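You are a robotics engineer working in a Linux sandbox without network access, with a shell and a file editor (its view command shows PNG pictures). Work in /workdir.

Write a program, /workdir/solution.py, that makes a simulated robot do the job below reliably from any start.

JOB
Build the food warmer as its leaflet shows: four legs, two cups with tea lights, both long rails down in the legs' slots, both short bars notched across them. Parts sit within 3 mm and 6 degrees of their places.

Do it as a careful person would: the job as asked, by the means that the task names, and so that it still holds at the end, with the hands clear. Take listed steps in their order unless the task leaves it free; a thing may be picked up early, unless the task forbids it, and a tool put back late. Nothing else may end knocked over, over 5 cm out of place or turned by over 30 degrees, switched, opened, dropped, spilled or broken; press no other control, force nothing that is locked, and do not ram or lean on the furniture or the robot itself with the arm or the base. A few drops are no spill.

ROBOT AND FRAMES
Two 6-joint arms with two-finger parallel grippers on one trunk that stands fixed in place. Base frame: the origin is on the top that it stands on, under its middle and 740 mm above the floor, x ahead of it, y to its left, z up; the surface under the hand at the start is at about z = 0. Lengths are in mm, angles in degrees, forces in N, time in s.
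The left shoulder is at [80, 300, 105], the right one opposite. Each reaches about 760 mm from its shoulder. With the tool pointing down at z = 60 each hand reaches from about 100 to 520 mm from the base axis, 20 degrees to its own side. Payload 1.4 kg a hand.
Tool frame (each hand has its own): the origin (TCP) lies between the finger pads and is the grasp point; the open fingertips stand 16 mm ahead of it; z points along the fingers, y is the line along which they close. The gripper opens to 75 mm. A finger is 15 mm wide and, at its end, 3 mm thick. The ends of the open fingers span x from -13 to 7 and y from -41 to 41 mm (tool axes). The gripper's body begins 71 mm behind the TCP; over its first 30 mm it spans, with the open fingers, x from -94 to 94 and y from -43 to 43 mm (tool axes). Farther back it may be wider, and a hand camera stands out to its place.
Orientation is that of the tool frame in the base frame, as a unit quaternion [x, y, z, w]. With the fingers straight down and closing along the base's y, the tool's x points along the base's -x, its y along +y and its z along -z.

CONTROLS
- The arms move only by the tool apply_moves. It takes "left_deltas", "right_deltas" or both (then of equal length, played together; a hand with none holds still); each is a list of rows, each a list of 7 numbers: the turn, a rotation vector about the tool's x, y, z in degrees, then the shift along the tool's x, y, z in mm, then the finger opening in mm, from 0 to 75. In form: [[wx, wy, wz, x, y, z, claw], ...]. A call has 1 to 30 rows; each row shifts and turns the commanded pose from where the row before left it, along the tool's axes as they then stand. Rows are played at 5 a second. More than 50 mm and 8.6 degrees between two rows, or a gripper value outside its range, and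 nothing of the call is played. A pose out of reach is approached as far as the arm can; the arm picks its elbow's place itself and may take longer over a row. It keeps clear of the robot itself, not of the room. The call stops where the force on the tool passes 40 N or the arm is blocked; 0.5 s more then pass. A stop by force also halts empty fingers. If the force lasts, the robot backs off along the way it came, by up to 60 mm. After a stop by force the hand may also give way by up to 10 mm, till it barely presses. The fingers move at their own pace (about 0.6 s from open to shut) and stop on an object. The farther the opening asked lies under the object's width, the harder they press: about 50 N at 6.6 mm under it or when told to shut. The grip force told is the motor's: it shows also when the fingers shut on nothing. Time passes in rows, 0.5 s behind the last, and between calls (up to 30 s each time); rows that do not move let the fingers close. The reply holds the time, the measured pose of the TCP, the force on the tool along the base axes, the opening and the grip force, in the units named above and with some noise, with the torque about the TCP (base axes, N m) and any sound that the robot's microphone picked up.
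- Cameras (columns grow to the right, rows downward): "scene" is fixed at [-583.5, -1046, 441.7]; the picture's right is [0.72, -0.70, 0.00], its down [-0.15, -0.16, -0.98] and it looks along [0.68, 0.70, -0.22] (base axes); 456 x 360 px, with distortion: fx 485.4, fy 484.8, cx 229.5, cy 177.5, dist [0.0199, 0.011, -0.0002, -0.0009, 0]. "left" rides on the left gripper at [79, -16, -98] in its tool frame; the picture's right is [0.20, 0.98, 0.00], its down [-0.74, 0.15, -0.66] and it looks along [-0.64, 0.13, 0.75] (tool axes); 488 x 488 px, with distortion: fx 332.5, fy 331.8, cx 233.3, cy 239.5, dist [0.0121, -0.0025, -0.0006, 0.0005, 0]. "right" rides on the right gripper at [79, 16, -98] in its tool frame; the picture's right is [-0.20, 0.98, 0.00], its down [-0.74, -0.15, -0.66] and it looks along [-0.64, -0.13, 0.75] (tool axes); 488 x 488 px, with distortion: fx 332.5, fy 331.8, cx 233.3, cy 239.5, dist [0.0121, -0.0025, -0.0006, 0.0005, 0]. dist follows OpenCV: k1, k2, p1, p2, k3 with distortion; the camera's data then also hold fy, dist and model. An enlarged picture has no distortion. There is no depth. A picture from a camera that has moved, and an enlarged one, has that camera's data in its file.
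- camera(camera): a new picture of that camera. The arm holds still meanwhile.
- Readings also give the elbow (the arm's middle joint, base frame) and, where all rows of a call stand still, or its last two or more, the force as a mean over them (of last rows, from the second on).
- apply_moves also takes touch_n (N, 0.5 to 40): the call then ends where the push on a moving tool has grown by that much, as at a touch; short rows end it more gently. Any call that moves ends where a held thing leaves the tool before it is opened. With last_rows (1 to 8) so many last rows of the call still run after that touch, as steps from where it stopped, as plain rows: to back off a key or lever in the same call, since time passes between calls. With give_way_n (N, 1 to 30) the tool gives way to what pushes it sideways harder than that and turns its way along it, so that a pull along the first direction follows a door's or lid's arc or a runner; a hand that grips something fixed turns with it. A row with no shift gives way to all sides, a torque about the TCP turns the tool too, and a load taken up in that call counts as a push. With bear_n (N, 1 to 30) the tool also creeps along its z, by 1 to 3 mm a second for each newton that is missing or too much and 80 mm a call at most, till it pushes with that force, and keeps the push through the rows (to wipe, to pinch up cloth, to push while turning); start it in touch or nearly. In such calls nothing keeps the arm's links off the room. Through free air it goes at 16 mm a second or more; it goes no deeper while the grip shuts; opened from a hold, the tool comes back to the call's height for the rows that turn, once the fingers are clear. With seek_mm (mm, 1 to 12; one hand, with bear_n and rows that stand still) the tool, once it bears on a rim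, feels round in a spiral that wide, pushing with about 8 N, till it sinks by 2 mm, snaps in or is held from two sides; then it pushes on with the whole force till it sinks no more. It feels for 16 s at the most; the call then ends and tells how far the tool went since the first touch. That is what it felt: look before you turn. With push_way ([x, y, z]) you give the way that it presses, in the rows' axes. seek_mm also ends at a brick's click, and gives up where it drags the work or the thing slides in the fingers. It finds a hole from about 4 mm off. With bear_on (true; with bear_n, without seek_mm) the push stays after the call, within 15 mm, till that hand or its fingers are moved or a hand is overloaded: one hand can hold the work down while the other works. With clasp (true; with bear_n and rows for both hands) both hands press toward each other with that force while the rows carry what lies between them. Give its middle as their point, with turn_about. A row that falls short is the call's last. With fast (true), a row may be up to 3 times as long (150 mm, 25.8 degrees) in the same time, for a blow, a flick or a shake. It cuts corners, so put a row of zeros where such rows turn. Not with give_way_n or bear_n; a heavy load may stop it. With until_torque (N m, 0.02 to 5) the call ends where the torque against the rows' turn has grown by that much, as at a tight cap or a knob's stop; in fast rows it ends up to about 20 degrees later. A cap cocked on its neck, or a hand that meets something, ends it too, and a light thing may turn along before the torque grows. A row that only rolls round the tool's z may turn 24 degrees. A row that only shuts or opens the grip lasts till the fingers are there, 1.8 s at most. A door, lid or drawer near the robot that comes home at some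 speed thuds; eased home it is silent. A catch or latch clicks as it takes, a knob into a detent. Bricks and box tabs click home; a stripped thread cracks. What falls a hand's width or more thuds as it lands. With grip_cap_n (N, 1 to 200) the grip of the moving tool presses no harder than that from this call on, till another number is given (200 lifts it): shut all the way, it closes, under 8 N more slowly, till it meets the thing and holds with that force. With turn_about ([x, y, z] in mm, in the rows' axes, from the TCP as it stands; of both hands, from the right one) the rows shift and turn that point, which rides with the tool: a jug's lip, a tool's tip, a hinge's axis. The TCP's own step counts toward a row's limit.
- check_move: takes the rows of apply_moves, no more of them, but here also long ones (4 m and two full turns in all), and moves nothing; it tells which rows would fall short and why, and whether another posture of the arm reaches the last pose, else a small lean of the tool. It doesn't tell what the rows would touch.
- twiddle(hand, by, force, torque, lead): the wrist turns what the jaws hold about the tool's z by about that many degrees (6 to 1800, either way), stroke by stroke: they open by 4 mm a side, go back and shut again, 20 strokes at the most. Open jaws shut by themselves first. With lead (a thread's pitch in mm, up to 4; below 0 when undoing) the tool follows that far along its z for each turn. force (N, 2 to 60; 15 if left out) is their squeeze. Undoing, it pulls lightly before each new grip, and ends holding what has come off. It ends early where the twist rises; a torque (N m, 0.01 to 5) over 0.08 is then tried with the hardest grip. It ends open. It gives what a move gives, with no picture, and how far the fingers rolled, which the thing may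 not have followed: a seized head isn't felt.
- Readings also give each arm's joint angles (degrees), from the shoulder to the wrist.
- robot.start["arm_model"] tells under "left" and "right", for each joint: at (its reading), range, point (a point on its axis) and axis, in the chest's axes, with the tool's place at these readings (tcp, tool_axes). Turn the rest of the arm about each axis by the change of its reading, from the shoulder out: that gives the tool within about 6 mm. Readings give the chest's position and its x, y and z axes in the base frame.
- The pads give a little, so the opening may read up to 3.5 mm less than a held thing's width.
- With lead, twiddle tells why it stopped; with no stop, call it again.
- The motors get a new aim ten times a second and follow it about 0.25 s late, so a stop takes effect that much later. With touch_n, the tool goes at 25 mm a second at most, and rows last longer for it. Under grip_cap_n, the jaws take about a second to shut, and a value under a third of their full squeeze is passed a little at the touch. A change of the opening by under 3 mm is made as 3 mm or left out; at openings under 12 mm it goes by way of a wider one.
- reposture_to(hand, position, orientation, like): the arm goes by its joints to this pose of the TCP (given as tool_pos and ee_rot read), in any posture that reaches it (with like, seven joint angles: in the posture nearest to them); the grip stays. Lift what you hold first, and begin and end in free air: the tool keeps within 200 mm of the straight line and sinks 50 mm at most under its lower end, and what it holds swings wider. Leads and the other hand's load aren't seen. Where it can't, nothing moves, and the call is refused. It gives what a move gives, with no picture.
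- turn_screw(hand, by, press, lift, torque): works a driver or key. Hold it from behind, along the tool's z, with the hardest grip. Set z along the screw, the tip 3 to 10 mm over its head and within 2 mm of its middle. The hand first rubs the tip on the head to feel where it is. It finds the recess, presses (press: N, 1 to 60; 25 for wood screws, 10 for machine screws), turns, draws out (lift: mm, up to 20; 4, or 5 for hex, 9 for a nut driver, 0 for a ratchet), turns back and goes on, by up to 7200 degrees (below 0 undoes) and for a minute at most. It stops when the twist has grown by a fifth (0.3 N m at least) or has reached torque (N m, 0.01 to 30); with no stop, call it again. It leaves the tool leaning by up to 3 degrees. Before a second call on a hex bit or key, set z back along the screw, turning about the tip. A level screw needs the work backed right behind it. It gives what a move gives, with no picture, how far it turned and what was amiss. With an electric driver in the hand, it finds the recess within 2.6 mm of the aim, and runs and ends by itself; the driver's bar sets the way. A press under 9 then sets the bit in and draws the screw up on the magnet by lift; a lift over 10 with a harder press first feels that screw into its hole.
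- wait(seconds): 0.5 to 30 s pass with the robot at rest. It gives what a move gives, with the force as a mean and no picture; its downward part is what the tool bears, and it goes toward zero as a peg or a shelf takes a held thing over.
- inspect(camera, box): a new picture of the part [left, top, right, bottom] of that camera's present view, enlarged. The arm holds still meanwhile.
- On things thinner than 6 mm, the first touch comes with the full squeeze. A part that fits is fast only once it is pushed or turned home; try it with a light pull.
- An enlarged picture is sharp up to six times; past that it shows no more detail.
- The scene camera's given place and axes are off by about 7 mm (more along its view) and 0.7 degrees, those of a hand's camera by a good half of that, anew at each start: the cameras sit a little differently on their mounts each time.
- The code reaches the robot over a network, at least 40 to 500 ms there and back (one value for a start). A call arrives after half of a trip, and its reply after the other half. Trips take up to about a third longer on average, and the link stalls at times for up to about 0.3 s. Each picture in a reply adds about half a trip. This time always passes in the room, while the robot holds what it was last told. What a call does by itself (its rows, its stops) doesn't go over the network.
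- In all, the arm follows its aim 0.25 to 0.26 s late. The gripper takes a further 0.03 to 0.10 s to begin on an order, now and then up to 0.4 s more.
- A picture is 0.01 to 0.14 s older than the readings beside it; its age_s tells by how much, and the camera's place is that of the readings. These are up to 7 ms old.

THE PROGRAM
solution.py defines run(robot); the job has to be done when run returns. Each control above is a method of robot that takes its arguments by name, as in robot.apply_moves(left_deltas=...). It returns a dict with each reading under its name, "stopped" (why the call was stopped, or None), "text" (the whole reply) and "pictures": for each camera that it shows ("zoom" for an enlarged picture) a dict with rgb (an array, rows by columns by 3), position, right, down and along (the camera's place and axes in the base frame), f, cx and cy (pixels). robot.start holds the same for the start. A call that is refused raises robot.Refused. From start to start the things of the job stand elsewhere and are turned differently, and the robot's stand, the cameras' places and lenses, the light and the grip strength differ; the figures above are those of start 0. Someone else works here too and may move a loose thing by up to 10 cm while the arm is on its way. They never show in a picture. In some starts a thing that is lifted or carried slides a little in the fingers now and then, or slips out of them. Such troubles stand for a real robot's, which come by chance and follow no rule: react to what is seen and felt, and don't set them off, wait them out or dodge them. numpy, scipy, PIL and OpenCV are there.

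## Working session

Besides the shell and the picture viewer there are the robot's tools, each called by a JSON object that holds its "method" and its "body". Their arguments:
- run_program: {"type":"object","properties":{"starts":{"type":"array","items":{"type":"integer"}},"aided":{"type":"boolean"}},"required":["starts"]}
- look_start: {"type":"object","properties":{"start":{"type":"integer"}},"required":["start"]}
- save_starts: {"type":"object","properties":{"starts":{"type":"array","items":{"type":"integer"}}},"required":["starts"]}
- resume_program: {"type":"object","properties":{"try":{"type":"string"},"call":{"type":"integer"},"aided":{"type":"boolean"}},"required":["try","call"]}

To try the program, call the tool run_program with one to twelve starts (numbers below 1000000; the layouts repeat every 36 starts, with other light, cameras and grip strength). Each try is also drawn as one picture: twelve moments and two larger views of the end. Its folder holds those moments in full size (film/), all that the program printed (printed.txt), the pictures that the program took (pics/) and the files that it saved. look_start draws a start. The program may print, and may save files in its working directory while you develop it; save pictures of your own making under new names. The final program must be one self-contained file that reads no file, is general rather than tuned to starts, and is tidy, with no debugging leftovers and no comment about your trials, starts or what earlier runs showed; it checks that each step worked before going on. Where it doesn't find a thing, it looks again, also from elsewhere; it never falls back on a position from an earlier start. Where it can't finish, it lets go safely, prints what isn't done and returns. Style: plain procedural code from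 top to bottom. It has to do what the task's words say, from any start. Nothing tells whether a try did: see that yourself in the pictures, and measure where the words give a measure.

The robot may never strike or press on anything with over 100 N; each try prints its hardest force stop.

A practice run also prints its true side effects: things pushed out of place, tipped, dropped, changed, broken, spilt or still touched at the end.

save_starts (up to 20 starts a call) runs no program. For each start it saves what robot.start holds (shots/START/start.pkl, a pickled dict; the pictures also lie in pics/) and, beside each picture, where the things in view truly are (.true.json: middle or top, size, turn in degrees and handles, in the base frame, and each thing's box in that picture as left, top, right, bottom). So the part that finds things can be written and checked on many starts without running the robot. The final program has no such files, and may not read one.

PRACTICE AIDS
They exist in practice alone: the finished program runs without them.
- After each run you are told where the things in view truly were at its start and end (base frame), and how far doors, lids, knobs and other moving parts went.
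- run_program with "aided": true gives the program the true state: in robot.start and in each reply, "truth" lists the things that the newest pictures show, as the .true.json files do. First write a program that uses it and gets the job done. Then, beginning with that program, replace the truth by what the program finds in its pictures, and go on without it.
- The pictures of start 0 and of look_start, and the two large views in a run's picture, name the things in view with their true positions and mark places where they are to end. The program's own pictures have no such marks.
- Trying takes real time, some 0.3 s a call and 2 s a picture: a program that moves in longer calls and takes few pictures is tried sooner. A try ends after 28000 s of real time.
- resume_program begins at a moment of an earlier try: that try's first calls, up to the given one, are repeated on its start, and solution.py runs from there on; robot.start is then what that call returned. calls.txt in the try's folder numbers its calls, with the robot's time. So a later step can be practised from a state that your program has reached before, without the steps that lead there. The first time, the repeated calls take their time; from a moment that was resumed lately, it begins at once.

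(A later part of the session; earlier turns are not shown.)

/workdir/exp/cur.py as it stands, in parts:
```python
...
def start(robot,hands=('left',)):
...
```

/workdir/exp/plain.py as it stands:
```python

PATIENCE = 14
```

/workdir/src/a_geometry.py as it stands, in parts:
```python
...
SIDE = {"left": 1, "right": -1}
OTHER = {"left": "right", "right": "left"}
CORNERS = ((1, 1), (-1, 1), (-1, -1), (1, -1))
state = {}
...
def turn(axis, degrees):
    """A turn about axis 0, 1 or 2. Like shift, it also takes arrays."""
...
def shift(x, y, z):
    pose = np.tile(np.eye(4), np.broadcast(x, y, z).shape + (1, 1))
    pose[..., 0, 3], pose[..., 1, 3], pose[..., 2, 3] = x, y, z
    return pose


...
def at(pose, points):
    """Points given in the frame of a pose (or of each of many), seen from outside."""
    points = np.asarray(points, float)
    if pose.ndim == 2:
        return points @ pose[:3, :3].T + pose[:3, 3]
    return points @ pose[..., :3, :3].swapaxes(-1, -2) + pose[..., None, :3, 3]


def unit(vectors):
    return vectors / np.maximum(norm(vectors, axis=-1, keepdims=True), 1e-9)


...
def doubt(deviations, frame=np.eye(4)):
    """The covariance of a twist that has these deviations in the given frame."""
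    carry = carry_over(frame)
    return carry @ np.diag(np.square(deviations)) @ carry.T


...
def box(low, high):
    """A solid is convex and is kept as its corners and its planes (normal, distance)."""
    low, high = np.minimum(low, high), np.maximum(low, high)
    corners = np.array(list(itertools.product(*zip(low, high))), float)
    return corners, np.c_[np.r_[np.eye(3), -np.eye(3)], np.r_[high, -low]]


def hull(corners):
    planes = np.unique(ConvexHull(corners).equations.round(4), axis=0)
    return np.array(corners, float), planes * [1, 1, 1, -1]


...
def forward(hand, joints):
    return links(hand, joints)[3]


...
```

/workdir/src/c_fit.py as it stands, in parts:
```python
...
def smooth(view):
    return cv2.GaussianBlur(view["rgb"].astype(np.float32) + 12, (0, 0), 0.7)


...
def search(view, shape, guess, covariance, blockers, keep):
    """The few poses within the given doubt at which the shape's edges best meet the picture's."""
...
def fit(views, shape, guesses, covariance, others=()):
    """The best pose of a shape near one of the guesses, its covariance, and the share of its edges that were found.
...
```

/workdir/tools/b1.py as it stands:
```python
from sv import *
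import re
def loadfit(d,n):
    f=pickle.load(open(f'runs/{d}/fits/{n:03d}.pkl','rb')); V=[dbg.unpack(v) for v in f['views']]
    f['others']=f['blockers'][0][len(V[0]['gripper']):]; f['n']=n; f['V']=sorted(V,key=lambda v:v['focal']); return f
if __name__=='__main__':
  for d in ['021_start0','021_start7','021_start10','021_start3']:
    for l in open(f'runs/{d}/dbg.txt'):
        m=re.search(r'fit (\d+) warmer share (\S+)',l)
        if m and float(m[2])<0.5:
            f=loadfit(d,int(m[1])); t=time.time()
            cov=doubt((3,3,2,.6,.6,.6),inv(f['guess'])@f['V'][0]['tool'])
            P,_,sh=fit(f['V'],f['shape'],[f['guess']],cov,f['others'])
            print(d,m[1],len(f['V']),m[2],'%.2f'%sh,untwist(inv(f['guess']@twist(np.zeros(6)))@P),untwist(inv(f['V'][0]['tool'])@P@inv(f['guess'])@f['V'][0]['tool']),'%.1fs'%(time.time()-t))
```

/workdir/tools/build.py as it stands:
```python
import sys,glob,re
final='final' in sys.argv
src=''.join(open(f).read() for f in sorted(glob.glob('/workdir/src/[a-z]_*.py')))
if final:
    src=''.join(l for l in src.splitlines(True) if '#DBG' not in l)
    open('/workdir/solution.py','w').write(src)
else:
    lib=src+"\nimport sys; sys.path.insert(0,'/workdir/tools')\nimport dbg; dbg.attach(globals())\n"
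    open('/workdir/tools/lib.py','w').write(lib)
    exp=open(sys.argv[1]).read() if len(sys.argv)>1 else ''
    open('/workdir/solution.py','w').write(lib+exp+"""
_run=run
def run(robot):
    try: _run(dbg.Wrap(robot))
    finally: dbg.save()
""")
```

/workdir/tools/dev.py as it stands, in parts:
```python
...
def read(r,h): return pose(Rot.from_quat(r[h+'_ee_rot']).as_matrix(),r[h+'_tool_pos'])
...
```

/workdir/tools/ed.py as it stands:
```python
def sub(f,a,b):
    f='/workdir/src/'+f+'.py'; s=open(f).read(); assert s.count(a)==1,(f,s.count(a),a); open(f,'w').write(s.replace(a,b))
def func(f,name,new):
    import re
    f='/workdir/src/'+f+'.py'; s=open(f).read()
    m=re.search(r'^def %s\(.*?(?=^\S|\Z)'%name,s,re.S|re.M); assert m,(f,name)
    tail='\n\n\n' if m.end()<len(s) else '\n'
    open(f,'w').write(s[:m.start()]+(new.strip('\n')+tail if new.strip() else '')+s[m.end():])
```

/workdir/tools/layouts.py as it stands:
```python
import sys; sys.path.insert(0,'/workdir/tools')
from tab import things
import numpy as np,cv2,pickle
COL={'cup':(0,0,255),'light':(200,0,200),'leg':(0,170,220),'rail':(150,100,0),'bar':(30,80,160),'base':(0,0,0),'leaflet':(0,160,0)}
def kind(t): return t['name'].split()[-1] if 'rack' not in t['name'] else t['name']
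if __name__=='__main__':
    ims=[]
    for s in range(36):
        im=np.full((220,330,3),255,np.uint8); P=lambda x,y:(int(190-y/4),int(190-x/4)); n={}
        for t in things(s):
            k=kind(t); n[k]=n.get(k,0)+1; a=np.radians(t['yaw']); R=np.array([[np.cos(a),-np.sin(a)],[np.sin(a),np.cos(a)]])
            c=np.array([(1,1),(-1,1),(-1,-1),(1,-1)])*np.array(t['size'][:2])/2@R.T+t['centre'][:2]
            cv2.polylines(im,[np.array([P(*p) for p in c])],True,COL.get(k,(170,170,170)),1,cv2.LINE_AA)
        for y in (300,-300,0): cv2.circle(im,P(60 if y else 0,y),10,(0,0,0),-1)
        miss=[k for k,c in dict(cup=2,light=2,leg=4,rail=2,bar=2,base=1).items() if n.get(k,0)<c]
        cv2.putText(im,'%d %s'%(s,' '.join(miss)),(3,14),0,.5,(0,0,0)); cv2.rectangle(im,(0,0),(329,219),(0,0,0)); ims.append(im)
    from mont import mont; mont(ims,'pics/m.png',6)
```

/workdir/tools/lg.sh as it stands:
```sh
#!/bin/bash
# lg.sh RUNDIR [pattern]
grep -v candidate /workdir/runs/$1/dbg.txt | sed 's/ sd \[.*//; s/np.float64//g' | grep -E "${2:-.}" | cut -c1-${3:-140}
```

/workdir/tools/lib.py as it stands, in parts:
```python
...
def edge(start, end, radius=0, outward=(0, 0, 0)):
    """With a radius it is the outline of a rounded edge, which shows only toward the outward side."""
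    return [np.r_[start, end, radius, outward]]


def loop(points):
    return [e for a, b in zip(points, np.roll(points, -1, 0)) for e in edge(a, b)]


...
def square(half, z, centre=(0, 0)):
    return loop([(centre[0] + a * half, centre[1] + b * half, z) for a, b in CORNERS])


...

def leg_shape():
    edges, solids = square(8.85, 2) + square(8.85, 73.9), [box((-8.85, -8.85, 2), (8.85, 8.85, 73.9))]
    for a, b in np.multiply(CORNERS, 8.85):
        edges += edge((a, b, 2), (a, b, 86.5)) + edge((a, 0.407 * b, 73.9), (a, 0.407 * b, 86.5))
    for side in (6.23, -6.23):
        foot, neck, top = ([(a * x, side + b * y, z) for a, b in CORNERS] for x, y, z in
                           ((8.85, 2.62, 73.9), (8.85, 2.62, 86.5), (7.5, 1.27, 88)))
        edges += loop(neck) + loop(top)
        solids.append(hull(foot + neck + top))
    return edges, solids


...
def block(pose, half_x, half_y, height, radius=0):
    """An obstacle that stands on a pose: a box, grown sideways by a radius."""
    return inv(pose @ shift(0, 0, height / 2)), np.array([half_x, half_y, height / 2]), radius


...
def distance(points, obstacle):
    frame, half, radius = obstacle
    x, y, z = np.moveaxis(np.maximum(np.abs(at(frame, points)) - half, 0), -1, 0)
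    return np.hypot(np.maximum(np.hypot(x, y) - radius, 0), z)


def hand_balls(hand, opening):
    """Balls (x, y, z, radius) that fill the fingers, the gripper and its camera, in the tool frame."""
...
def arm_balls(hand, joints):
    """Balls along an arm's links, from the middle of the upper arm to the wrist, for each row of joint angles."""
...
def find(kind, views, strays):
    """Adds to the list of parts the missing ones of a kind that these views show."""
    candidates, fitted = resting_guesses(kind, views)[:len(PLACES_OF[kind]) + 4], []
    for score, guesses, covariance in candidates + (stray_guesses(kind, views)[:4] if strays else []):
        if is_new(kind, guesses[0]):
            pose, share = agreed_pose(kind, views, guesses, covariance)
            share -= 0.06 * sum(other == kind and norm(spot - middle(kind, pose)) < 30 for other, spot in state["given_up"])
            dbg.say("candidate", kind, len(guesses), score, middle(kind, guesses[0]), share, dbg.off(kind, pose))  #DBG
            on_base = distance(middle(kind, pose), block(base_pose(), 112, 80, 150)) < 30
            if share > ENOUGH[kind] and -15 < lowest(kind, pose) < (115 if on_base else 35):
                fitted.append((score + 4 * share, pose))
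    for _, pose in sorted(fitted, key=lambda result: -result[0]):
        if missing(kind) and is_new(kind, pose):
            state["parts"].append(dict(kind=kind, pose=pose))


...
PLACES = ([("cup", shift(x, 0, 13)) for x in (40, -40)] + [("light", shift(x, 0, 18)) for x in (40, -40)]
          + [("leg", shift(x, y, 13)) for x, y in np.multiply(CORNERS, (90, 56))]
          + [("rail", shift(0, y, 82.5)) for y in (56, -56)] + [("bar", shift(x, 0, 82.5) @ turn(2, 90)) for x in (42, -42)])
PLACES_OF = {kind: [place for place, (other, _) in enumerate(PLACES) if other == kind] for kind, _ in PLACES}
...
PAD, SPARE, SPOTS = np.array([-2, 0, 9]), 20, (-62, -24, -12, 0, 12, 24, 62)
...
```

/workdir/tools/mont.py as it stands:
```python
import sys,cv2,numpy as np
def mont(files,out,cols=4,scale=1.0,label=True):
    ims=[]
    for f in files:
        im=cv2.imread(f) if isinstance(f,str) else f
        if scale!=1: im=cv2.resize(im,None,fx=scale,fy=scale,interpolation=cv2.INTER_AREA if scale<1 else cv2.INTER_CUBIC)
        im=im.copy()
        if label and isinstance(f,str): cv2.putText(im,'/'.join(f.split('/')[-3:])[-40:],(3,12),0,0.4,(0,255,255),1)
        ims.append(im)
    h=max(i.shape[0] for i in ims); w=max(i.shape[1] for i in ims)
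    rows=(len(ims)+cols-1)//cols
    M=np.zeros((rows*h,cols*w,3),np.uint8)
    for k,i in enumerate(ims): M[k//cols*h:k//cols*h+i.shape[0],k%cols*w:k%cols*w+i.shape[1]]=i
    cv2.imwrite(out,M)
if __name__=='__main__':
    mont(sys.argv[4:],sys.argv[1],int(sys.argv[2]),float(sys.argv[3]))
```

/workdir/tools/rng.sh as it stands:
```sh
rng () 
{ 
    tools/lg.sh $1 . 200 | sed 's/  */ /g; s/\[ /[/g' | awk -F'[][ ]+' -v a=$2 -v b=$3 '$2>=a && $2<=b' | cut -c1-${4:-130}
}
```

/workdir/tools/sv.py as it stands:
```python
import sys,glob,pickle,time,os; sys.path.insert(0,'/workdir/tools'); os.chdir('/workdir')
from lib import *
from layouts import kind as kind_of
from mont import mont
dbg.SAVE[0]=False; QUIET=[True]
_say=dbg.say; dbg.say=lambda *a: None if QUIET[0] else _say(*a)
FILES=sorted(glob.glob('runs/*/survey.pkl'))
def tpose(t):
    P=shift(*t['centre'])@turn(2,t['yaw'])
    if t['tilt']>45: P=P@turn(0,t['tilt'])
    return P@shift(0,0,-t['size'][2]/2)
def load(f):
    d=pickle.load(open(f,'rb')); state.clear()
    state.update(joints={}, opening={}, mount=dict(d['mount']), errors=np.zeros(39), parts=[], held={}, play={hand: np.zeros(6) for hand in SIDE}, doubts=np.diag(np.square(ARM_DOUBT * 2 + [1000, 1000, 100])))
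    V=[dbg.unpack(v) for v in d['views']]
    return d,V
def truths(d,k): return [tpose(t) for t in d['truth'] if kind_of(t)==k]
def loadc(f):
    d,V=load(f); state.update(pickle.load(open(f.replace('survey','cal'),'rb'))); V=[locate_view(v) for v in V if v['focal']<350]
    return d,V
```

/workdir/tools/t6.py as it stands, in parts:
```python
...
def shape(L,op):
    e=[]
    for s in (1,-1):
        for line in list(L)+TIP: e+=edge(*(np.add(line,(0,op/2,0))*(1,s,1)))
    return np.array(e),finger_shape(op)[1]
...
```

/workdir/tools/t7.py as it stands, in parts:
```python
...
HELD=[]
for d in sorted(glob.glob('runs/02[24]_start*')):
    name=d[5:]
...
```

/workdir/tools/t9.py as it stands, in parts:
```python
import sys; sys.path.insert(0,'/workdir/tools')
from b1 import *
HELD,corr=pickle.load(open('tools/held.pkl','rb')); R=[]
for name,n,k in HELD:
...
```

View /workdir/pics/m.png

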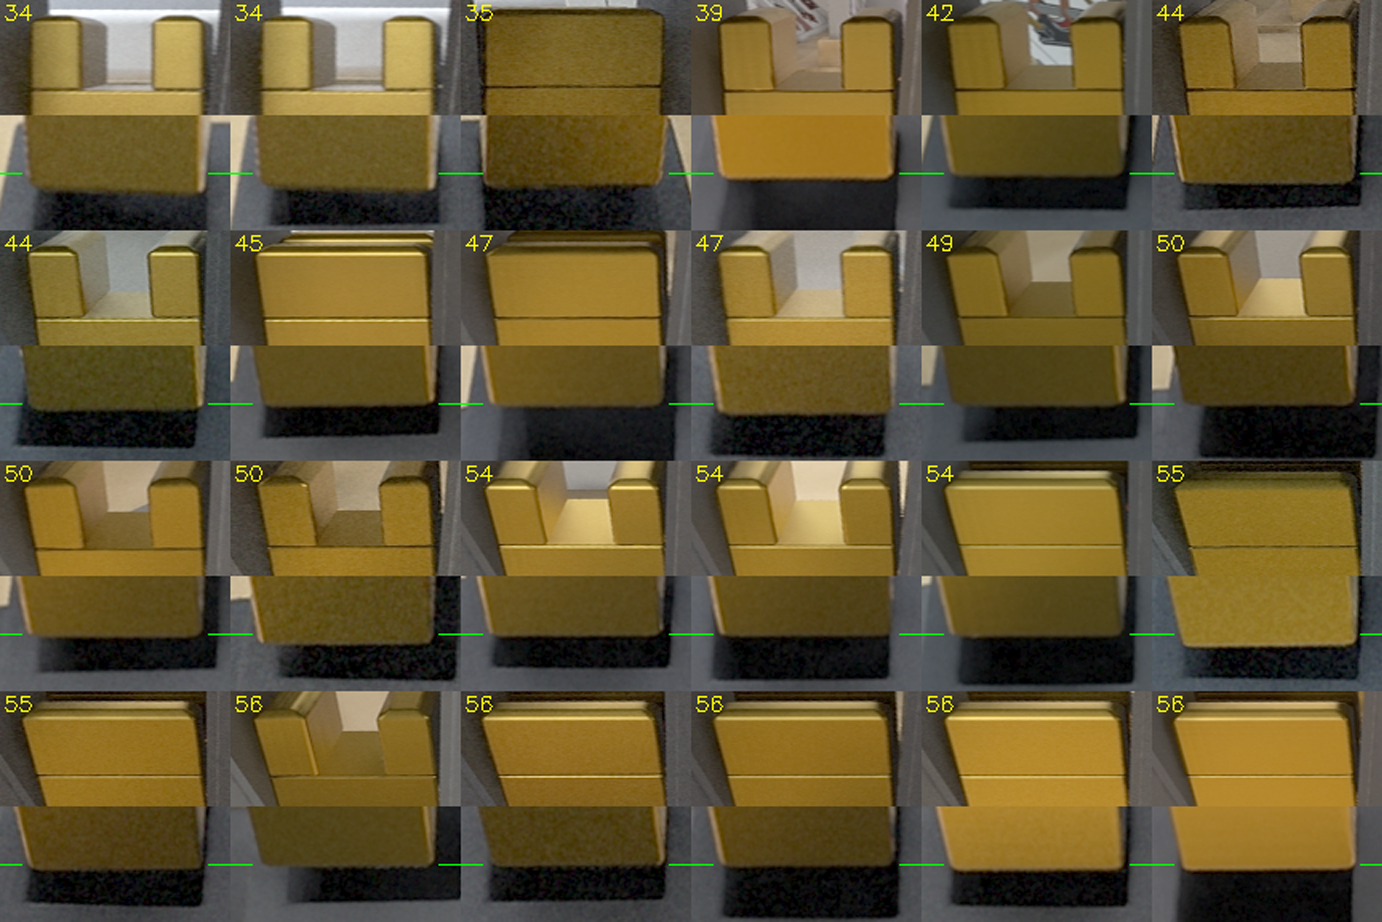

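```bash
cd /workdir; cat > tools/t10.py <<'E'
import sys; sys.path.insert(0,'/workdir/tools')
from b1 import *
import glob
HELD,corr=pickle.load(open('tools/held.pkl','rb'))
CASES=[]
for d in sorted(glob.glob('runs/02[24]_start*')):
    name=d[5:]
    if (name,'left') not in corr: continue
    L=[l for l in open(d+'/dbg.txt') if 'candidate' not in l and 'SLID' not in l]
    for i,l in enumerate(L):
        m=re.search(r'PASSED leg \S+ height (\S+)',l)
        if m and float(m[1])<7:
            j=i-1
            while 'warmer' in L[j]: j-=1
            nl=int(re.search(r'fit (\d+)',L[j])[1]); fw=max((loadfit(name,int(re.search(r'fit (\d+)',L[k])[1])) for k in range(j+1,i)),key=lambda f:f['res'][2])
            f=loadfit(name,nl); 
            base=f['V'][0]['pose']@inv(fw['V'][0]['pose'])@fw['res'][0]
            seat=min((base@PLACES[p][1] for p in PLACES_OF['leg']),key=lambda s:norm(s[:3,3]-f['res'][0][:3,3]))
            f['V']=[dict(v,image=smooth(v).astype(np.float16)) for v in f['V']]; del f['views']
            v=f['V'][0]; C=corr[name,v['hand']]; f['g']=v['tool']@C@inv(v['tool'])@f['guess']; f['pads']=v['tool']@C@shift(*PAD)
            CASES.append((name,nl,f,seat))
def leg(w=8.85,foot=(8.85,2,0),rep=1,rep2=1,long_r=0):
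    edges, solids = [], [box((-8.85, -8.85, 2), (8.85, 8.85, 73.9))]
    h,z,r=foot
    for k in range(4):
        T=turn(2,90*k)
        edges+=rep*edge(*at(T,[(h,-7.5,z),(h,7.5,z)]),r,at(T,(0.7,0,-0.7)) if r else (0,0,0))
        edges+=rep2*edge(*at(T,[(8.85,-8.85,73.9),(8.85,8.85,73.9)]))
    for a, b in np.multiply(CORNERS, 1.):
        edges += edge((a*w, b*w, 2), (a*w, b*w, 86.5)) + edge((a*8.85, 3.6 * b, 73.9), (a*8.85, 3.6* b, 86.5))
    for side in (6.23, -6.23):
        foot, neck, top = ([(a * x, side + b * y, z) for a, b in CORNERS] for x, y, z in ((8.85, 2.62, 73.9), (8.85, 2.62, 86.5), (7.5, 1.27, 88)))
        edges += loop(neck) + loop(top); solids.append(hull(foot + neck + top))
    return np.array(edges), solids
def test(label,show=False,**kw):
    S=leg(**kw); R=[]
    for name,nl,f,seat in CASES:
        P,c,s=fit(f['V'],S,[f['g']],doubt((3,0.3,3,0.4,2,0.4),inv(f['g'])@f['pads']),f['others'])
        e=at(inv(seat),f['V'][0]['pose'][:3,3]); u=unit(e*(1,1,0)); o=at(inv(seat),P[:3,3])
        R.append((o@unit(e),o@u,o[2],s,np.degrees(np.arcsin(unit(e)[2]))))
        if show and abs(R[-1][0])>1.5: print('  ',name,nl,np.array(R[-1]))
    R=np.array(R); print(label,kw,'mean',R.mean(0)[:4],'sd',R.std(0)[:3],'max',np.abs(R[:,0]).max().round(1),'low',R[R[:,4]<42,0],flush=True)
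if __name__=='__main__':
    print(len(CASES))
    test('old',True)
    test('a',foot=(8,1,1),rep=4,rep2=2)
    test('b',foot=(7.5,1.5,1.5),rep=4,rep2=2)
    test('c',foot=(7,2,2),rep=4,rep2=2)
    test('d',foot=(7.5,1.5,1.5),rep=4,rep2=2,w=8.7)
E
python tools/t10.py
```

```text
67
   022_start10 211 [-2.34 -3.38 -0.37  0.7  52.77]
   022_start3 204 [-3.23 -3.33 -1.53  0.78 53.05]
   022_start7 205 [-1.57 -1.52 -0.77  0.67 49.78]
   024_start1 431 [-1.87 -1.97 -0.69  0.65 45.74]
   024_start12 306 [-2.1  -1.83 -1.27  0.78 54.52]
   024_start12 330 [-1.85 -2.3  -0.45  0.66 48.91]
   024_start12 396 [ -8.13 -14.9    0.9    0.51  53.55]
   024_start14 279 [-2.43 -2.61 -1.11  0.77 54.19]
   024_start14 327 [-2.19 -2.55 -0.27  0.68 37.24]
   024_start15 281 [-2.82 -3.46 -0.94  0.7  53.2 ]
   024_start15 321 [-1.94 -3.54  0.43  0.62 50.12]
   024_start2 301 [-1.79 -1.72 -0.94  0.68 52.47]
   024_start2 318 [-1.77 -2.07 -0.65  0.66 52.85]
   024_start4 282 [-3.9  -2.98 -2.67  0.76 54.54]
   024_start5 261 [-2.38 -2.97 -0.8   0.79 54.44]
   024_start6 345 [-2.16 -2.86 -0.55  0.81 53.06]
   024_start6 364 [-2.63 -3.33 -0.8   0.82 53.29]
   024_start8 283 [ 2.23 -0.37  4.53  0.73 33.97]
   024_start8 296 [ 3.69 -0.05  6.57  0.74 34.56]
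   024_start8 305 [ 3.25  0.08  5.67  0.74 34.2 ]
   024_start8 353 [-2.01 -3.01 -0.29  0.71 53.96]
   024_start9 271 [ -3.06 -17.56   6.22   0.46  61.02]
old {} mean [-0.97 -1.91  0.28  0.71] sd [1.59 2.82 1.61] max 8.1 low [-0.68 -1.09 -2.19  2.23  3.69  3.25]
a {'foot': (8, 1, 1), 'rep': 4, 'rep2': 2} mean [-0.96 -1.84  0.22  0.72] sd [1.85 3.09 1.48] max 10.2 low [-0.49 -1.12 -1.71  4.01  2.26  3.43]
b {'foot': (7.5, 1.5, 1.5), 'rep': 4, 'rep2': 2} mean [-0.96 -1.84  0.22  0.72] sd [1.85 3.09 1.48] max 10.2 low [-0.49 -1.12 -1.71  4.01  2.26  3.43]
c {'foot': (7, 2, 2), 'rep': 4, 'rep2': 2} mean [-0.96 -1.84  0.22  0.72] sd [1.85 3.09 1.48] max 10.2 low [-0.49 -1.12 -1.71  4.01  2.26  3.43]
d {'foot': (7.5, 1.5, 1.5), 'rep': 4, 'rep2': 2, 'w': 8.7} mean [ 0.08 -0.66  0.67  0.73] sd [1.38 2.82 1.28] max 8.3 low [ 0.84  0.53 -0.82  0.29 -2.27 -0.23]
```

```bash
cd /workdir; python - <<'E'
s=open('tools/t10.py').read()
s=s.replace("""            f['V']=[dict(v,image""","""            if norm((inv(seat)@f['res'][0])[:2,3])>8: continue
            in_cam=inv(f['V'][0]['pose'])@seat
            while 'hover' not in L[j]: j-=1
            j-=1
            while 'warmer' in L[j]: j-=1
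            nl=int(re.search(r'fit (\\d+)',L[j])[1]); f=loadfit(name,nl); seat=f['V'][0]['pose']@in_cam
            f['V']=[dict(v,image""")
s=s[:s.index("    test('old',True)")]+"""    test('old')
    for w in (8.85,8.7,8.6):
      for foot in ((8,1,1),(7.5,1.5,1.5),(7,2,2),(6,3,3)):
        test('',foot=foot,rep=4,rep2=2,w=w)
"""
open('tools/t10.py','w').write(s)
E
python tools/t10.py
```

```text
67
old {} mean [-0.63 -1.52  0.46  0.71] sd [2.19 4.56 1.5 ] max 10.6 low [-0.01 -2.92 -0.26 -1.75 -1.45 -2.64]
 {'foot': (8, 1, 1), 'rep': 4, 'rep2': 2, 'w': 8.85} mean [-1.16 -2.26  0.38  0.71] sd [2.72 5.29 1.5 ] max 14.9 low [-1.14 -2.96 -2.13 -1.92 -0.82 -3.53]
 {'foot': (7.5, 1.5, 1.5), 'rep': 4, 'rep2': 2, 'w': 8.85} mean [-0.97 -1.98  0.4   0.72] sd [2.73 5.28 1.48] max 15.2 low [-0.87 -2.66 -1.72 -1.62 -0.52 -3.24]
 {'foot': (7, 2, 2), 'rep': 4, 'rep2': 2, 'w': 8.85} mean [-0.83 -1.76  0.38  0.72] sd [2.88 5.46 1.25] max 15.5 low [-0.62 -2.37 -1.45 -1.43 -0.24 -2.94]
 {'foot': (6, 3, 3), 'rep': 4, 'rep2': 2, 'w': 8.85} mean [-0.44 -1.31  0.51  0.72] sd [2.55 4.73 1.54] max 13.3 low [-0.12 -1.81 -0.81 -0.89  0.24 -2.46]
 {'foot': (8, 1, 1), 'rep': 4, 'rep2': 2, 'w': 8.7} mean [-0.93 -2.09  0.54  0.68] sd [2.8  5.35 1.37] max 15.3 low [-0.35 -3.2  -2.01 -1.87 -0.73 -3.55]
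 {'foot': (7.5, 1.5, 1.5), 'rep': 4, 'rep2': 2, 'w': 8.7} mean [-0.68 -1.8   0.62  0.68] sd [2.78 5.39 1.39] max 15.6 low [-0.26 -2.89 -1.78 -1.57 -0.4  -3.27]
 {'foot': (7, 2, 2), 'rep': 4, 'rep2': 2, 'w': 8.7} mean [-0.51 -1.66  0.73  0.69] sd [2.77 5.65 1.67] max 15.7 low [-0.09 -2.61 -1.34 -1.26 -1.11 -2.92]
 {'foot': (6, 3, 3), 'rep': 4, 'rep2': 2, 'w': 8.7} mean [-0.08 -1.07  0.79  0.7 ] sd [3.   5.76 1.51] max 17.5 low [ 0.33 -1.94 -0.76 -0.77  0.32 -3.26]
 {'foot': (8, 1, 1), 'rep': 4, 'rep2': 2, 'w': 8.6} mean [-1.2  -2.38  0.42  0.74] sd [2.78 5.6  1.55] max 15.5 low [-1.17 -3.06 -2.17 -1.94 -0.82 -3.55]
 {'foot': (7.5, 1.5, 1.5), 'rep': 4, 'rep2': 2, 'w': 8.6} mean [-0.95 -2.08  0.52  0.74] sd [2.8  5.44 1.59] max 16.4 low [-0.83 -2.76 -1.85 -1.66 -5.25 -3.22]
 {'foot': (7, 2, 2), 'rep': 4, 'rep2': 2, 'w': 8.6} mean [-0.63 -1.68  0.58  0.74] sd [2.75 5.37 1.56] max 16.6 low [-0.49 -2.45 -1.54 -1.37 -0.27 -2.9 ]
 {'foot': (6, 3, 3), 'rep': 4, 'rep2': 2, 'w': 8.6} mean [-0.14 -1.08  0.71  0.75] sd [2.82 5.43 1.49] max 17.4 low [ 0.14 -1.85 -0.78 -0.8   0.31 -2.34]
```

```bash
cd /workdir; python - <<'E'
s=open('tools/t10.py').read()
s=s.replace("box((-8.85, -8.85, 2), (8.85, 8.85, 73.9))","box((-w, -w, 2), (w, w, 73.9))").replace("((8.85, 2.62, 73.9), (8.85, 2.62, 86.5), (7.5, 1.27, 88))","((w, 2.62+w-8.85, 73.9), (w, 2.62+w-8.85, 86.5), (7.5, 1.27, 88))").replace("[(8.85,-8.85,73.9),(8.85,8.85,73.9)]","[(w,-w,73.9),(w,w,73.9)]").replace("edge((a*8.85, 3.6 * b, 73.9), (a*8.85, 3.6* b, 86.5))","edge((a*w, (12.45-w) * b, 73.9), (a*w, (12.45-w)* b, 86.5))")
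s=s.replace("""'mean',R.mean(0)[:4],'sd',R.std(0)[:3],'max',np.abs(R[:,0]).max().round(1),""","""'med',np.median(R,0)[:4],'pct',np.percentile(R[:,0],[8,25,75,92]),""")
s=s[:s.index("    test('old')")]+"""    test('old')
    test('old',w=8.7)
    for w in (8.85,8.7):
      for foot in ((7.5,1.5,1.5),(6,3,3),(8.85,2,0)):
        test('',foot=foot,rep=5,rep2=2,w=w)
"""
open('tools/t10.py','w').write(s)
E
python tools/t10.py
```

```text
67
old {} med [-0.24 -0.53  0.23  0.72] pct [-2.05 -1.09  0.25  0.58] low [-0.01 -2.92 -0.26 -1.75 -1.45 -2.64]
old {'w': 8.7} med [ 0.3  -0.13  0.54  0.69] pct [-1.64 -0.47  0.83  1.29] low [ 0.74 -4.06 -0.06 -1.68  1.14 -2.99]
 {'foot': (7.5, 1.5, 1.5), 'rep': 5, 'rep2': 2, 'w': 8.85} med [-0.81 -1.38  0.17  0.73] pct [-2.61 -1.53 -0.26  0.02] low [-0.91 -2.67 -1.87 -1.65 -0.53 -3.26]
 {'foot': (6, 3, 3), 'rep': 5, 'rep2': 2, 'w': 8.85} med [-0.24 -0.6   0.2   0.73] pct [-2.34 -0.96  0.31  0.5 ] low [-0.13 -1.8  -0.85 -0.92  0.22 -3.35]
 {'foot': (8.85, 2, 0), 'rep': 5, 'rep2': 2, 'w': 8.85} med [-0.12 -0.39  0.26  0.73] pct [-2.14 -0.84  0.43  0.68] low [ 0.24 -1.51 -0.2   0.03  0.63 -3.07]
 {'foot': (7.5, 1.5, 1.5), 'rep': 5, 'rep2': 2, 'w': 8.7} med [-0.52 -1.1   0.42  0.69] pct [-2.82 -1.24  0.11  0.46] low [-0.29 -2.9  -1.68 -1.58 -0.58 -4.21]
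 {'foot': (6, 3, 3), 'rep': 5, 'rep2': 2, 'w': 8.7} med [ 0.27 -0.26  0.58  0.7 ] pct [-1.83 -0.62  0.72  1.14] low [ 0.4  -1.93 -0.73 -0.81  0.37 -3.31]
 {'foot': (8.85, 2, 0), 'rep': 5, 'rep2': 2, 'w': 8.7} med [ 0.35 -0.13  0.58  0.71] pct [-1.06 -0.37  0.85  1.23] low [ 0.79 -0.93 -0.17  0.04  1.18 -3.09]
```

```bash
cd /workdir; python - <<'E'
import sys; sys.path.insert(0,'tools')
from ed import *
sub('b_models','''def leg_shape():
    edges, solids = square(8.85, 2) + square(8.85, 73.9), [box((-8.85, -8.85, 2), (8.85, 8.85, 73.9))]
    for a, b in np.multiply(CORNERS, 8.85):
        edges += edge((a, b, 2), (a, b, 86.5)) + edge((a, 0.407 * b, 73.9), (a, 0.407 * b, 86.5))
    for side in (6.23, -6.23):
        foot, neck, top = ([(a * x, side + b * y, z) for a, b in CORNERS] for x, y, z in
                           ((8.85, 2.62, 73.9), (8.85, 2.62, 86.5), (7.5, 1.27, 88)))''','''def leg_shape():
    """The short edges count several times over, since they tell the distance better than the rounded long ones."""
    edges, solids = 4 * square(8.78, 2) + 2 * square(8.78, 73.9), [box((-8.78, -8.78, 2), (8.78, 8.78, 73.9))]
    for a, b in np.multiply(CORNERS, 8.78):
        edges += edge((a, b, 2), (a, b, 86.5)) + edge((a, 0.418 * b, 73.9), (a, 0.418 * b, 86.5))
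    for side in (6.23, -6.23):
        foot, neck, top = ([(a * x, side + b * y, z) for a, b in CORNERS] for x, y, z in
                           ((8.78, 2.55, 73.9), (8.78, 2.55, 86.5), (7.5, 1.27, 88)))''')
E
python tools/build.py exp/plain.py
cat > tools/short.py <<'E'
import sys,pickle,glob,re,numpy as np
np.set_printoptions(precision=0,suppress=True,linewidth=170)
for d in sys.argv[1:]:
    L=pickle.load(open(f'runs/{d}/log.pkl','rb'))['log']; last=None; n=0
    for e in L:
        t=e['r']['text']
        if e['r'].get('stopped') or 'out of reach' in t:
            m=re.search(r'out of reach[^\n]*',t); s=(e['r'].get('stopped') or m[0])[:150]
            h='left' if 'left' in (e['r'].get('stopped') or t[max(0,m.start()-60):m.end()]) else 'right'
            key=re.sub(r'[\d.]+','',s)
            if key!=last or n<1: print(d,e['call'],h,s,'|q',e['q'][h],'tool',np.array(e['r'][h+'_tool_pos']))
            n=n+1 if key==last else 0; last=key
E
python tools/short.py 024_start{1,2,4,6,8,9,11,13,14,15} | cut -c5-260
```

```text
start1 1150 left stopped in row 8 (left hand): the force on the tool passed its limit at 40 N (the readings are from after the stop); the commanded pose is now the mea |q [-40.  33. -16.  44.  28. -27.] tool [474.  29.  92.]
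start1 1155 left stopped in row 8 (left hand): the force on the tool passed its limit at 40 N (the readings are from after the stop); the commanded pose is now the mea |q [-38.  78. -49. -66.  20. -35.] tool [ 662. -123.  201.]
start1 1161 left stopped in row 9 (left hand): the arm was blocked (forearm on something outside); the commanded pose is now the measured one |q [-38.  80. -52. -65.  19. -33.] tool [ 662. -125.  204.]
start1 1167 left stopped in row 9 (left hand): the arm was blocked (forearm on something outside); the commanded pose is now the measured one |q [-38.  80. -51. -65.  19. -32.] tool [ 662. -126.  203.]
start2 396 left out of reach, approached as far as the arm can: row 1 (row 1: the arm would meet the robot's body; short by 6.0 mm and 1.0 degrees) |q [-74.   6.  29.  44.  20. -68.] tool [161.   2.  36.]
start2 444 left out of reach, approached as far as the arm can: row 1 (row 1: the arm would meet the robot's body; short by 5.0 mm and 1.0 degrees) |q [-74.   6.  29.  44.  20. -68.] tool [162.   2.  36.]
start4 135 left out of reach, approached as far as the arm can: row 2 (row 2: the arm would meet the robot's body; short by 6.0 mm and 2.0 degrees) |q [ -9. -30.  56.  40.   9. -13.] tool [253. 288.  45.]
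start4 500 right stopped in row 4 (right hand): the arm was blocked; the commanded pose is now the measured one |q [ 75.  46. -45.  36.  17. -12.] tool [179. 309. 163.]
start4 509 right stopped in row 24 (right hand): the arm was blocked; the commanded pose is now the measured one |q [ 75.  54. -62.  54.  17. -11.] tool [174. 292. 152.]
start4 594 right out of reach, approached as far as the arm can: row 4 (row 4: joint 4 at its end (1 is at the shoulder); short by 11.0 mm and 1.0 degrees) |q [ 39.  36. -53.  80.  32. -42.] tool [381.  43. 230.]
start4 596 right out of reach, approached as far as the arm can: row 5 (row 5: joint 4 at its end (1 is at the shoulder); short by 19.0 mm and 8.0 degrees) |q [ 40.  20. -45.  83.  30. -18.] tool [313.   5. 300.]
start6 561 left stopped in row 7 (right hand): the held thing left the tool; the commanded pose is now the measured one |q [  60.  -36.    8.   81.  -24. -108.] tool [247. 412. 328.]
start8 642 left out of reach, approached as far as the arm can: row 6 (row 6: the arm would meet the other arm; short by 5.0 mm and 1.0 degrees) |q [-86.  19. -31.  84.   8.  24.] tool [123. -63. 230.]
start8 690 left out of reach, approached as far as the arm can: row 4 (row 4: the arm would meet the other arm; short by 7.0 mm and 2.0 degrees) |q [-88.   7. -10.  66.  20.  18.] tool [144. -55. 218.]
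start8 706 right stopped in row 10 (right hand): the arm was blocked (forearm on the other arm); the commanded pose is now the measured one |q [ 90.  17.  -3.  86. -23.  24.] tool [108. -33. 132.]
start8 712 left out of reach, approached as far as the arm can: row 6 (row 6: the arm would meet the other arm; short by 8.0 mm and 3.0 degrees) |q [-87.  32. -14.  83.  33.   2.] tool [171. -23. 109.]
start8 713 left out of reach, approached as far as the arm can: row 1 (row 1: the arm would meet the other arm; short by 7.0 mm and 1.0 degrees) |q [-87.  32. -14.  83.  33.   3.] tool [172. -22. 110.]
start9 434 right stopped in row 3 (right hand): the force on the tool passed its limit at 40 N (the readings are from after the stop); the commanded pose is now the me |q [ 49.  69. -65.  74. -35.  50.] tool [459.  63.  17.]
start11 463 left out of reach, approached as far as the arm can: row 5 (row 5: the arm would meet the robot's body; short by 3.0 mm and 0.0 degrees) |q [-85.  -9.  35.  48.   4. -15.] tool [81. 48. 71.]
start11 516 left out of reach, approached as far as the arm can: row 5 (row 5: the arm would meet the robot's body; short by 4.0 mm and 0.0 degrees) |q [-86. -14.  39.  42.   6. -15.] tool [83. 41. 74.]
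start13 524 right out of reach, approached as far as the arm can: row 3 (row 3: the arm would meet the robot's body; short by 6.0 mm and 1.0 degrees) |q [ 24. -45.  54.  63.  33. -57.] tool [ 156. -192.   83.]
start13 534 right out of reach, approached as far as the arm can: row 4 (row 4: the arm would meet the robot's body; short by 4.0 mm and 0.0 degrees) |q [ 36. -42.  53.  59.  23. -45.] tool [ 156. -182.   79.]
start14 458 right stopped in row 17 (right hand): the arm was blocked; the commanded pose is now the measured one |q [-12.  43. -22.  85.  45. -87.] tool [ 457. -293.   55.]
start14 494 right stopped in row 4 (right hand): the arm was blocked (forearm on something outside); the commanded pose is now the measured one |q [-11.  44. -16.  83.  22.  92.] tool [ 448. -273.   36.]
start15 517 left out of reach, approached as far as the arm can: row 6 (row 6: the arm would meet the robot's body; short by 4.0 mm and 0.0 degrees) |q [-52. -30.  46.  54.  -0.   4.] tool [175. 158.  84.]
start15 522 left out of reach, approached as far as the arm can: row 5 (row 5: the arm would meet the robot's body; short by 10.0 mm and 1.0 degrees) |q [-53. -34.  49.  47.   1.   3.] tool [183. 145.  87.]
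```

```bash
cd /workdir; cat > tools/body.py <<'E'
import sys; sys.path.insert(0,'/workdir/tools')
from sv import *
import re
np.set_printoptions(precision=0,suppress=True,linewidth=170)
state.update(errors=np.zeros(39))
def gaps(h,q,op,qo):
    B=hand_balls(h,op); P=at(forward(h,q),B[:,:3]); A,S=arm_balls(h,q); pts=np.r_[P,A]; sz=np.r_[B[:,3],S]; out={}
    o=OTHER[h]
    bl=dict(trunk=[block(np.eye(4),0,0,60,48)],mast=[block(turn(1,-14),0,0,700,30)],own=[block(shift(60,300*SIDE[h],0),0,0,150,42)],ofoot=[block(shift(60,300*SIDE[o],0),0,0,150,60)],
      oarm=[block(shift(*point-(0,0,40)),0,0,80,45) for point in arm_balls(o,qo)[0]]+[block(forward(o,qo)@shift(0,0,-170),95,55,186)])
    for k,b in bl.items():
        d=np.min([distance(pts,x)-sz for x in b],0)
        if k=='own': d[len(B):len(B)+2]=99
        out[k]=(d.min(),d.argmin() if d.argmin()<len(B) else len(B)-1-d.argmin())
    return out
OK=[]
for d in sorted(glob.glob('runs/02[24]_start*')):
    L=pickle.load(open(d+'/log.pkl','rb'))['log']; prev=None
    for e in L:
        t=e['r']['text']; m=re.search(r'would meet the ([^;]*);[^)]*',t)
        for h in SIDE:
            if prev is None or np.abs(prev['q'][h]-e['q'][h]).max()>0.3 or (m and h in t[max(0,m.start()-140):m.start()]):
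                g=gaps(h,e['q'][h],e['r'][h+'_opening'],e['q'][OTHER[h]])
                if m: print(d[5:],e['call'],h,m[1],e['q'][h],'op %d'%e['r'][h+'_opening'],' '.join('%s %.0f(%d)'%(k,*v) for k,v in g.items() if v[0]<70))
                elif not e['r'].get('stopped'): OK.append((d[5:],e['call'],h,e['q'][h],g))
        prev=e
for k in ('trunk','mast','own','ofoot','oarm'):
    seen=set(); n=0
    for o in sorted(OK,key=lambda o:o[4][k][0]):
        if (o[0],o[1]//20) in seen: continue
        seen.add((o[0],o[1]//20)); print('ok',k,o[:4],'%.0f(%d)'%o[4][k]); n+=1
        if n==4: break
E
python tools/body.py | sed 's/array//'
```

```text
022_start10 590 right robot's body [ -23.  -44.   44.   89.   35. -115.] op 75 own 7(131)
022_start10 599 left other arm [-76.  49. -33.  42. -13.  14.] op 25 ofoot 15(0)
024_start11 463 left robot's body [-85.  -9.  35.  48.   4. -15.] op 26 trunk 28(52) mast 51(20)
024_start11 516 left robot's body [-86. -14.  39.  42.   6. -15.] op 26 trunk 28(58) mast 52(20)
024_start11 524 left robot's body [-85.  -9.  35.  47.   4. -14.] op 26 trunk 29(52) mast 52(20)
024_start11 532 left robot's body [-87. -17.  44.  40.   6. -16.] op 26 trunk 28(62) mast 51(15) own 69(36)
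024_start11 542 left robot's body [-90. -27.  52.  30.  12. -17.] op 26 trunk 29(42) mast 55(10) own 66(36)
024_start13 524 right robot's body [ 24. -45.  54.  63.  33. -57.] op 25 own 10(36)
024_start13 534 right robot's body [ 36. -42.  53.  59.  23. -45.] op 26 own 5(36)
024_start13 544 right robot's body [ 25. -45.  52.  65.  32. -55.] op 26 own 8(36)
024_start13 554 right robot's body [ 24. -46.  54.  64.  33. -57.] op 26 own 10(36)
024_start13 564 right robot's body [ 26. -45.  52.  64.  32. -55.] op 26 own 8(36)
024_start13 574 right robot's body [ 52. -34.  50.  55.  12. -32.] op 26 own 4(36)
024_start13 581 right robot's body [ 45. -46.  51.  54.  22. -36.] op 74 own 1(36)
024_start15 517 left robot's body [-52. -30.  46.  54.  -0.   4.] op 25 own -3(36)
024_start15 522 left robot's body [-53. -34.  49.  47.   1.   3.] op 74 own 2(36)
024_start15 531 left robot's body [-56. -28.  48.  49.   4.   1.] op 26 own 4(36)
024_start2 396 left robot's body [-74.   6.  29.  44.  20. -68.] op 25 trunk 22(36) mast 7(36)
024_start2 444 left robot's body [-74.   6.  29.  44.  20. -68.] op 26 trunk 22(36) mast 8(36)
024_start4 135 left robot's body [ -9. -30.  56.  40.   9. -13.] op 46 own 16(36)
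024_start8 642 left other arm [-86.  19. -31.  84.   8.  24.] op 75 oarm 33(122)
024_start8 690 left other arm [-88.   7. -10.  66.  20.  18.] op 75 oarm 48(122)
024_start8 690 right other arm [-60. -36.   7.  82.  25. 107.] op 25 oarm 49(-4)
024_start8 712 left other arm [-87.  32. -14.  83.  33.   2.] op 75 oarm 13(-11)
024_start8 712 right other arm [-60. -35.   9.  81.  25. 107.] op 74 oarm 13(-2)
024_start8 713 left other arm [-87.  32. -14.  83.  33.   3.] op 75 oarm 13(-11)
024_start8 714 left other arm [-87.  32. -14.  83.  33.   3.] op 75 oarm 13(-11)
024_start8 715 left other arm [-87.  32. -14.  83.  33.   3.] op 75 oarm 13(-11)
ok trunk ('024_start11', 554, 'left', ([-86.,  -7.,  42.,  40.,   4., -15.])) 17(116)
ok trunk ('024_start9', 389, 'right', ([ 79.,  -4.,  41.,  58., -21.,  82.])) 19(36)
ok trunk ('022_start14', 207, 'right', ([83., 12., 20., 41., -3., 21.])) 22(119)
ok trunk ('024_start2', 395, 'left', ([-74.,   6.,  29.,  45.,  20., -68.])) 22(36)
ok mast ('024_start2', 395, 'left', ([-74.,   6.,  29.,  45.,  20., -68.])) 7(36)
ok mast ('024_start2', 435, 'left', ([-79.,  -0.,  12.,  69.,  20., -73.])) 8(36)
ok mast ('024_start2', 443, 'left', ([-74.,   6.,  29.,  44.,  19., -68.])) 8(36)
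ok mast ('024_start8', 679, 'right', ([ 99., -17.,  42.,  55., -34.,  16.])) 17(-11)
ok own ('024_start13', 531, 'right', ([ 31., -43.,  49.,  67.,  25., -50.])) 7(36)
ok own ('024_start13', 541, 'right', ([ 24., -45.,  52.,  65.,  32., -55.])) 8(36)
ok own ('024_start15', 580, 'left', ([-70., -26.,  43.,  57.,  18.,  -8.])) 8(36)
ok own ('024_start13', 561, 'right', ([ 24., -45.,  52.,  66.,  33., -56.])) 9(36)
ok ofoot ('024_start12', 607, 'left', ([-79.,  48., -32.,  42.,  -1.,  -3.])) 11(5)
ok ofoot ('024_start12', 596, 'left', ([-79.,  39., -32.,  52.,  -2.,  -2.])) 13(98)
ok ofoot ('022_start10', 596, 'left', ([-76.,  39., -25.,  44., -13.,  15.])) 17(124)
ok ofoot ('022_start10', 612, 'left', ([-75.,  44., -20.,  33., -13.,  15.])) 21(0)
ok oarm ('024_start15', 687, 'right', ([  73.,   -4.,   34.,    4.,  -32., -102.])) -12(132)
ok oarm ('024_start6', 649, 'left', ([-34.,   6.,  -1.,  38., -22.,  29.])) -10(132)
ok oarm ('024_start14', 564, 'left', ([-38.,  -3.,  17.,  37., -28., -16.])) -9(112)
ok oarm ('024_start14', 559, 'left', ([-38.,  -3.,  14.,  41., -27., -16.])) -6(102)
```

```bash
cd /workdir; source tools/rng.sh; tools/lg.sh 024_start4 "PARTS|fixtures" 700 | head -2; rng 024_start4 455 620 150 | grep -v "CK\|settle\| fit " | head -50
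```

```text
[ 68  207s] PARTS cup(560,542) e[ 20. -20.  -4.] y0 t0 cup(476,472) e[ 15. -20.  -9.] y0 t0 light(236,520) e[20. -8. -3.] y0 t0 light(48,496) e[19. -1. -4.] y0 t0 leg(342,599) e[22. -9. -6.] y-2 t0 leg(406,595) e[ 22. -14.  -3.] y-0 t0 leg(403,529) e[ 18. -16.  -2.] y-1 t0 leg(342,532) e[ 21. -12.  -2.] y-2 t0 rail(171,1) e[ 2. -8.  1.] y-2 t2 rail(408,58) e[  1. -15.  -3.] y-2 t1 bar(230,152) e[ 2. -7.  1.] y-3 t1 bar(533,265) e[  6. -26.  -2.] y-2 t1 base [260.34 317.86 -86.95]
[ 68  212s] fixtures [586.74 -42.08 129.42] [ 576.82 -579.36  129.42] [ 500.   -447.12  107.5 ] [ 300.   -447.12   40.  ]
[458 884s] hover [0.26 1.54 -0.08 -0.96 0.32 0.43]
[466 896s] hover [0.82 0.25 -0. -0.48 0.2 0.42]
[467 898s] stroke [0.35 -0.57 18.51 -1.49 0.48 0.73]
[468 900s] down 0 [0.1 -0.84 11.04 0.03 -0.2 0.17]
[469 901s] down 0 [-0.39 -1.02 3.37 0.2 0.4 -0.3 ]
[470 903s] down 0 [-0.19 -0.82 0.81 0.16 0.12 -0.11]
[472 907s] PASSED leg 22 height 0.64 [0.48 -0.5 0.51 0.19 1.05 0.03]
[478 914s] jobs rail [('left', 8, (6.1)), ('right', 9, (7.7))]
[478 914s] travel left gap 30 0 1 0 [60. -36. 8. 81. -24. -108.]
[481 919s] travel right gap 30 0 3 12 [35.41 21.1 5.36 23.36 40.03 -42.88]
[486 929s] sight 0.74 rail(406,57) e[-1. -16. -5.] y-2 t1
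[489 933s] sight 0.60 rail(404,58) e[-3. -15. -5.] y-2 t1
[492 936s] gripped rail 5.30
[493 938s] travel right gap 29.22 11 1 19 [74.95 52.28 -63.47 47.07 17.47 -11.68]
[498 950s] SLID rail 0.57 [0.76 0.11 0.23 0.31 -0.06 0.08]
[500 955s] TROUBLE the right arm did not get through: stopped in row 4 (right hand): the arm was blocked; the commanded pose is now the measured one
[500 955s] travel right gap 30 19 1 3 [-60. -36. 8. 81. 24. 108.]
[505 966s] travel right gap 30 5 1 19 [75. 54.79 -65. 49.53 17.43 -11.64]
[509 976s] TROUBLE the right arm did not get through: stopped in row 24 (right hand): the arm was blocked; the commanded pose is now the measured one
[509 976s] travel right gap 30 19 1 4 [-60. -36. 8. 81. 24. 108.]
[514 987s] travel right gap 30 5 1 19 [75. 54.79 -65. 49.53 17.43 -11.64]
[518 997s] TROUBLE the right arm did not get through: stopped in row 25 (right hand): the arm was blocked; the commanded pose is now the measured one
[518 997s] travel right gap 30 19 1 4 [-60. -36. 8. 81. 24. 108.]
[523 1009s] travel right gap 17.42 0 3 9 [37.23 23.43 3.11 23.22 39.6 -39.96]
[530 1022s] jobs rail [('left', 8, (6.1)), ('right', 9, (7.1))]
[530 1022s] travel right gap 21.78 11 1 12 [34.44 20.82 9.56 18.86 41.24 -42.94]
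[535 1033s] sight 0.67 rail(409,67) e[2. -6. 6.] y-2 t1
[538 1037s] sight 0.66 rail(408,68) e[1. -5. 5.] y-2 t1
[543 1041s] gripped rail 5.30
[544 1044s] travel right gap 28.23 11 1 19 [74.64 45.63 -50.84 41.07 17.41 -11.78]
[549 1059s] SLID rail 0.62 [-0.42 0.11 1. 0.31 -0.24 -0.13]
[551 1066s] TROUBLE the right arm did not get through: stopped in row 4 (right hand): the arm was blocked; the commanded pose is now the measured one
[551 1066s] travel right gap 30 19 1 5 [-60. -36. 8. 81. 24. 108.]
[556 1076s] travel right gap 30 4 1 19 [74.75 46.48 -52.74 42.53 17.69 -11.73]
[572 1106s] hover [-0.03 1.36 -0.37 -0.1 -0.69 0.5 ]
[574 1110s] TROUBLE the right arm did not get through: stopped in row 4 (right hand): the arm was blocked; the commanded pose is now the measured one
[574 1110s] travel right gap 30 19 1 5 [-60. -36. 8. 81. 24. 108.]
[579 1121s] travel right gap 30 6 1 19 [75.19 57.61 -65. 57.68 16.33 -12.12]
[585 1138s] travel right gap 26.20 19 1 8 [39.43 27.33 -9.87 38.83 32.02 -42.31]
[592 1153s] jobs rail [('left', 8, (6.1)), ('right', 9, (7.5))]
[592 1153s] travel right gap 23.19 16 1 12 [35.19 21.95 7.79 19.99 39.55 -42.14]
[593 1156s] TROUBLE the right arm did not get through: it fell short
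[593 1156s] travel right gap 30 7 3 0 [-60. -36. 8. 81. 24. 108.]
[594 1157s] TROUBLE the right arm did not get through: it fell short
[594 1157s] travel right gap 30 2 3 0 [-60. -36. 8. 81. 24. 108.]
[596 1159s] TROUBLE the right arm did not get through: it fell short
[596 1159s] travel right gap 30 0 1 0 [-60. -36. 8. 81. 24. 108.]
[597 1160s] TROUBLE the right arm did not get through: it fell short
[597 1160s] travel right gap 30 0 1 0 [-60. -36. 8. 81. 24. 108.]
[598 1162s] TROUBLE the right arm did not get through: it fell short
```

```bash
cd /workdir; python - <<'E'
import cv2,glob
fs=sorted(glob.glob('runs/024_start4/film/*')); print([f.split('/')[-1] for f in fs])
im=cv2.imread('runs/024_start4/film.png'); print(im.shape)
cv2.imwrite('pics/m.png',cv2.resize(im,None,fx=1400/im.shape[1],fy=1400/im.shape[1],interpolation=cv2.INTER_AREA))
E
```

```text
['00_0s.png', '01_41s.png', '02_69s.png', '03_119s.png', '04_183s.png', '05_258s.png', '06_324s.png', '07_446s.png', '08_557s.png', '09_764s.png', '10_897s.png', '11_1016s.png']
(1000, 1280, 3)
```

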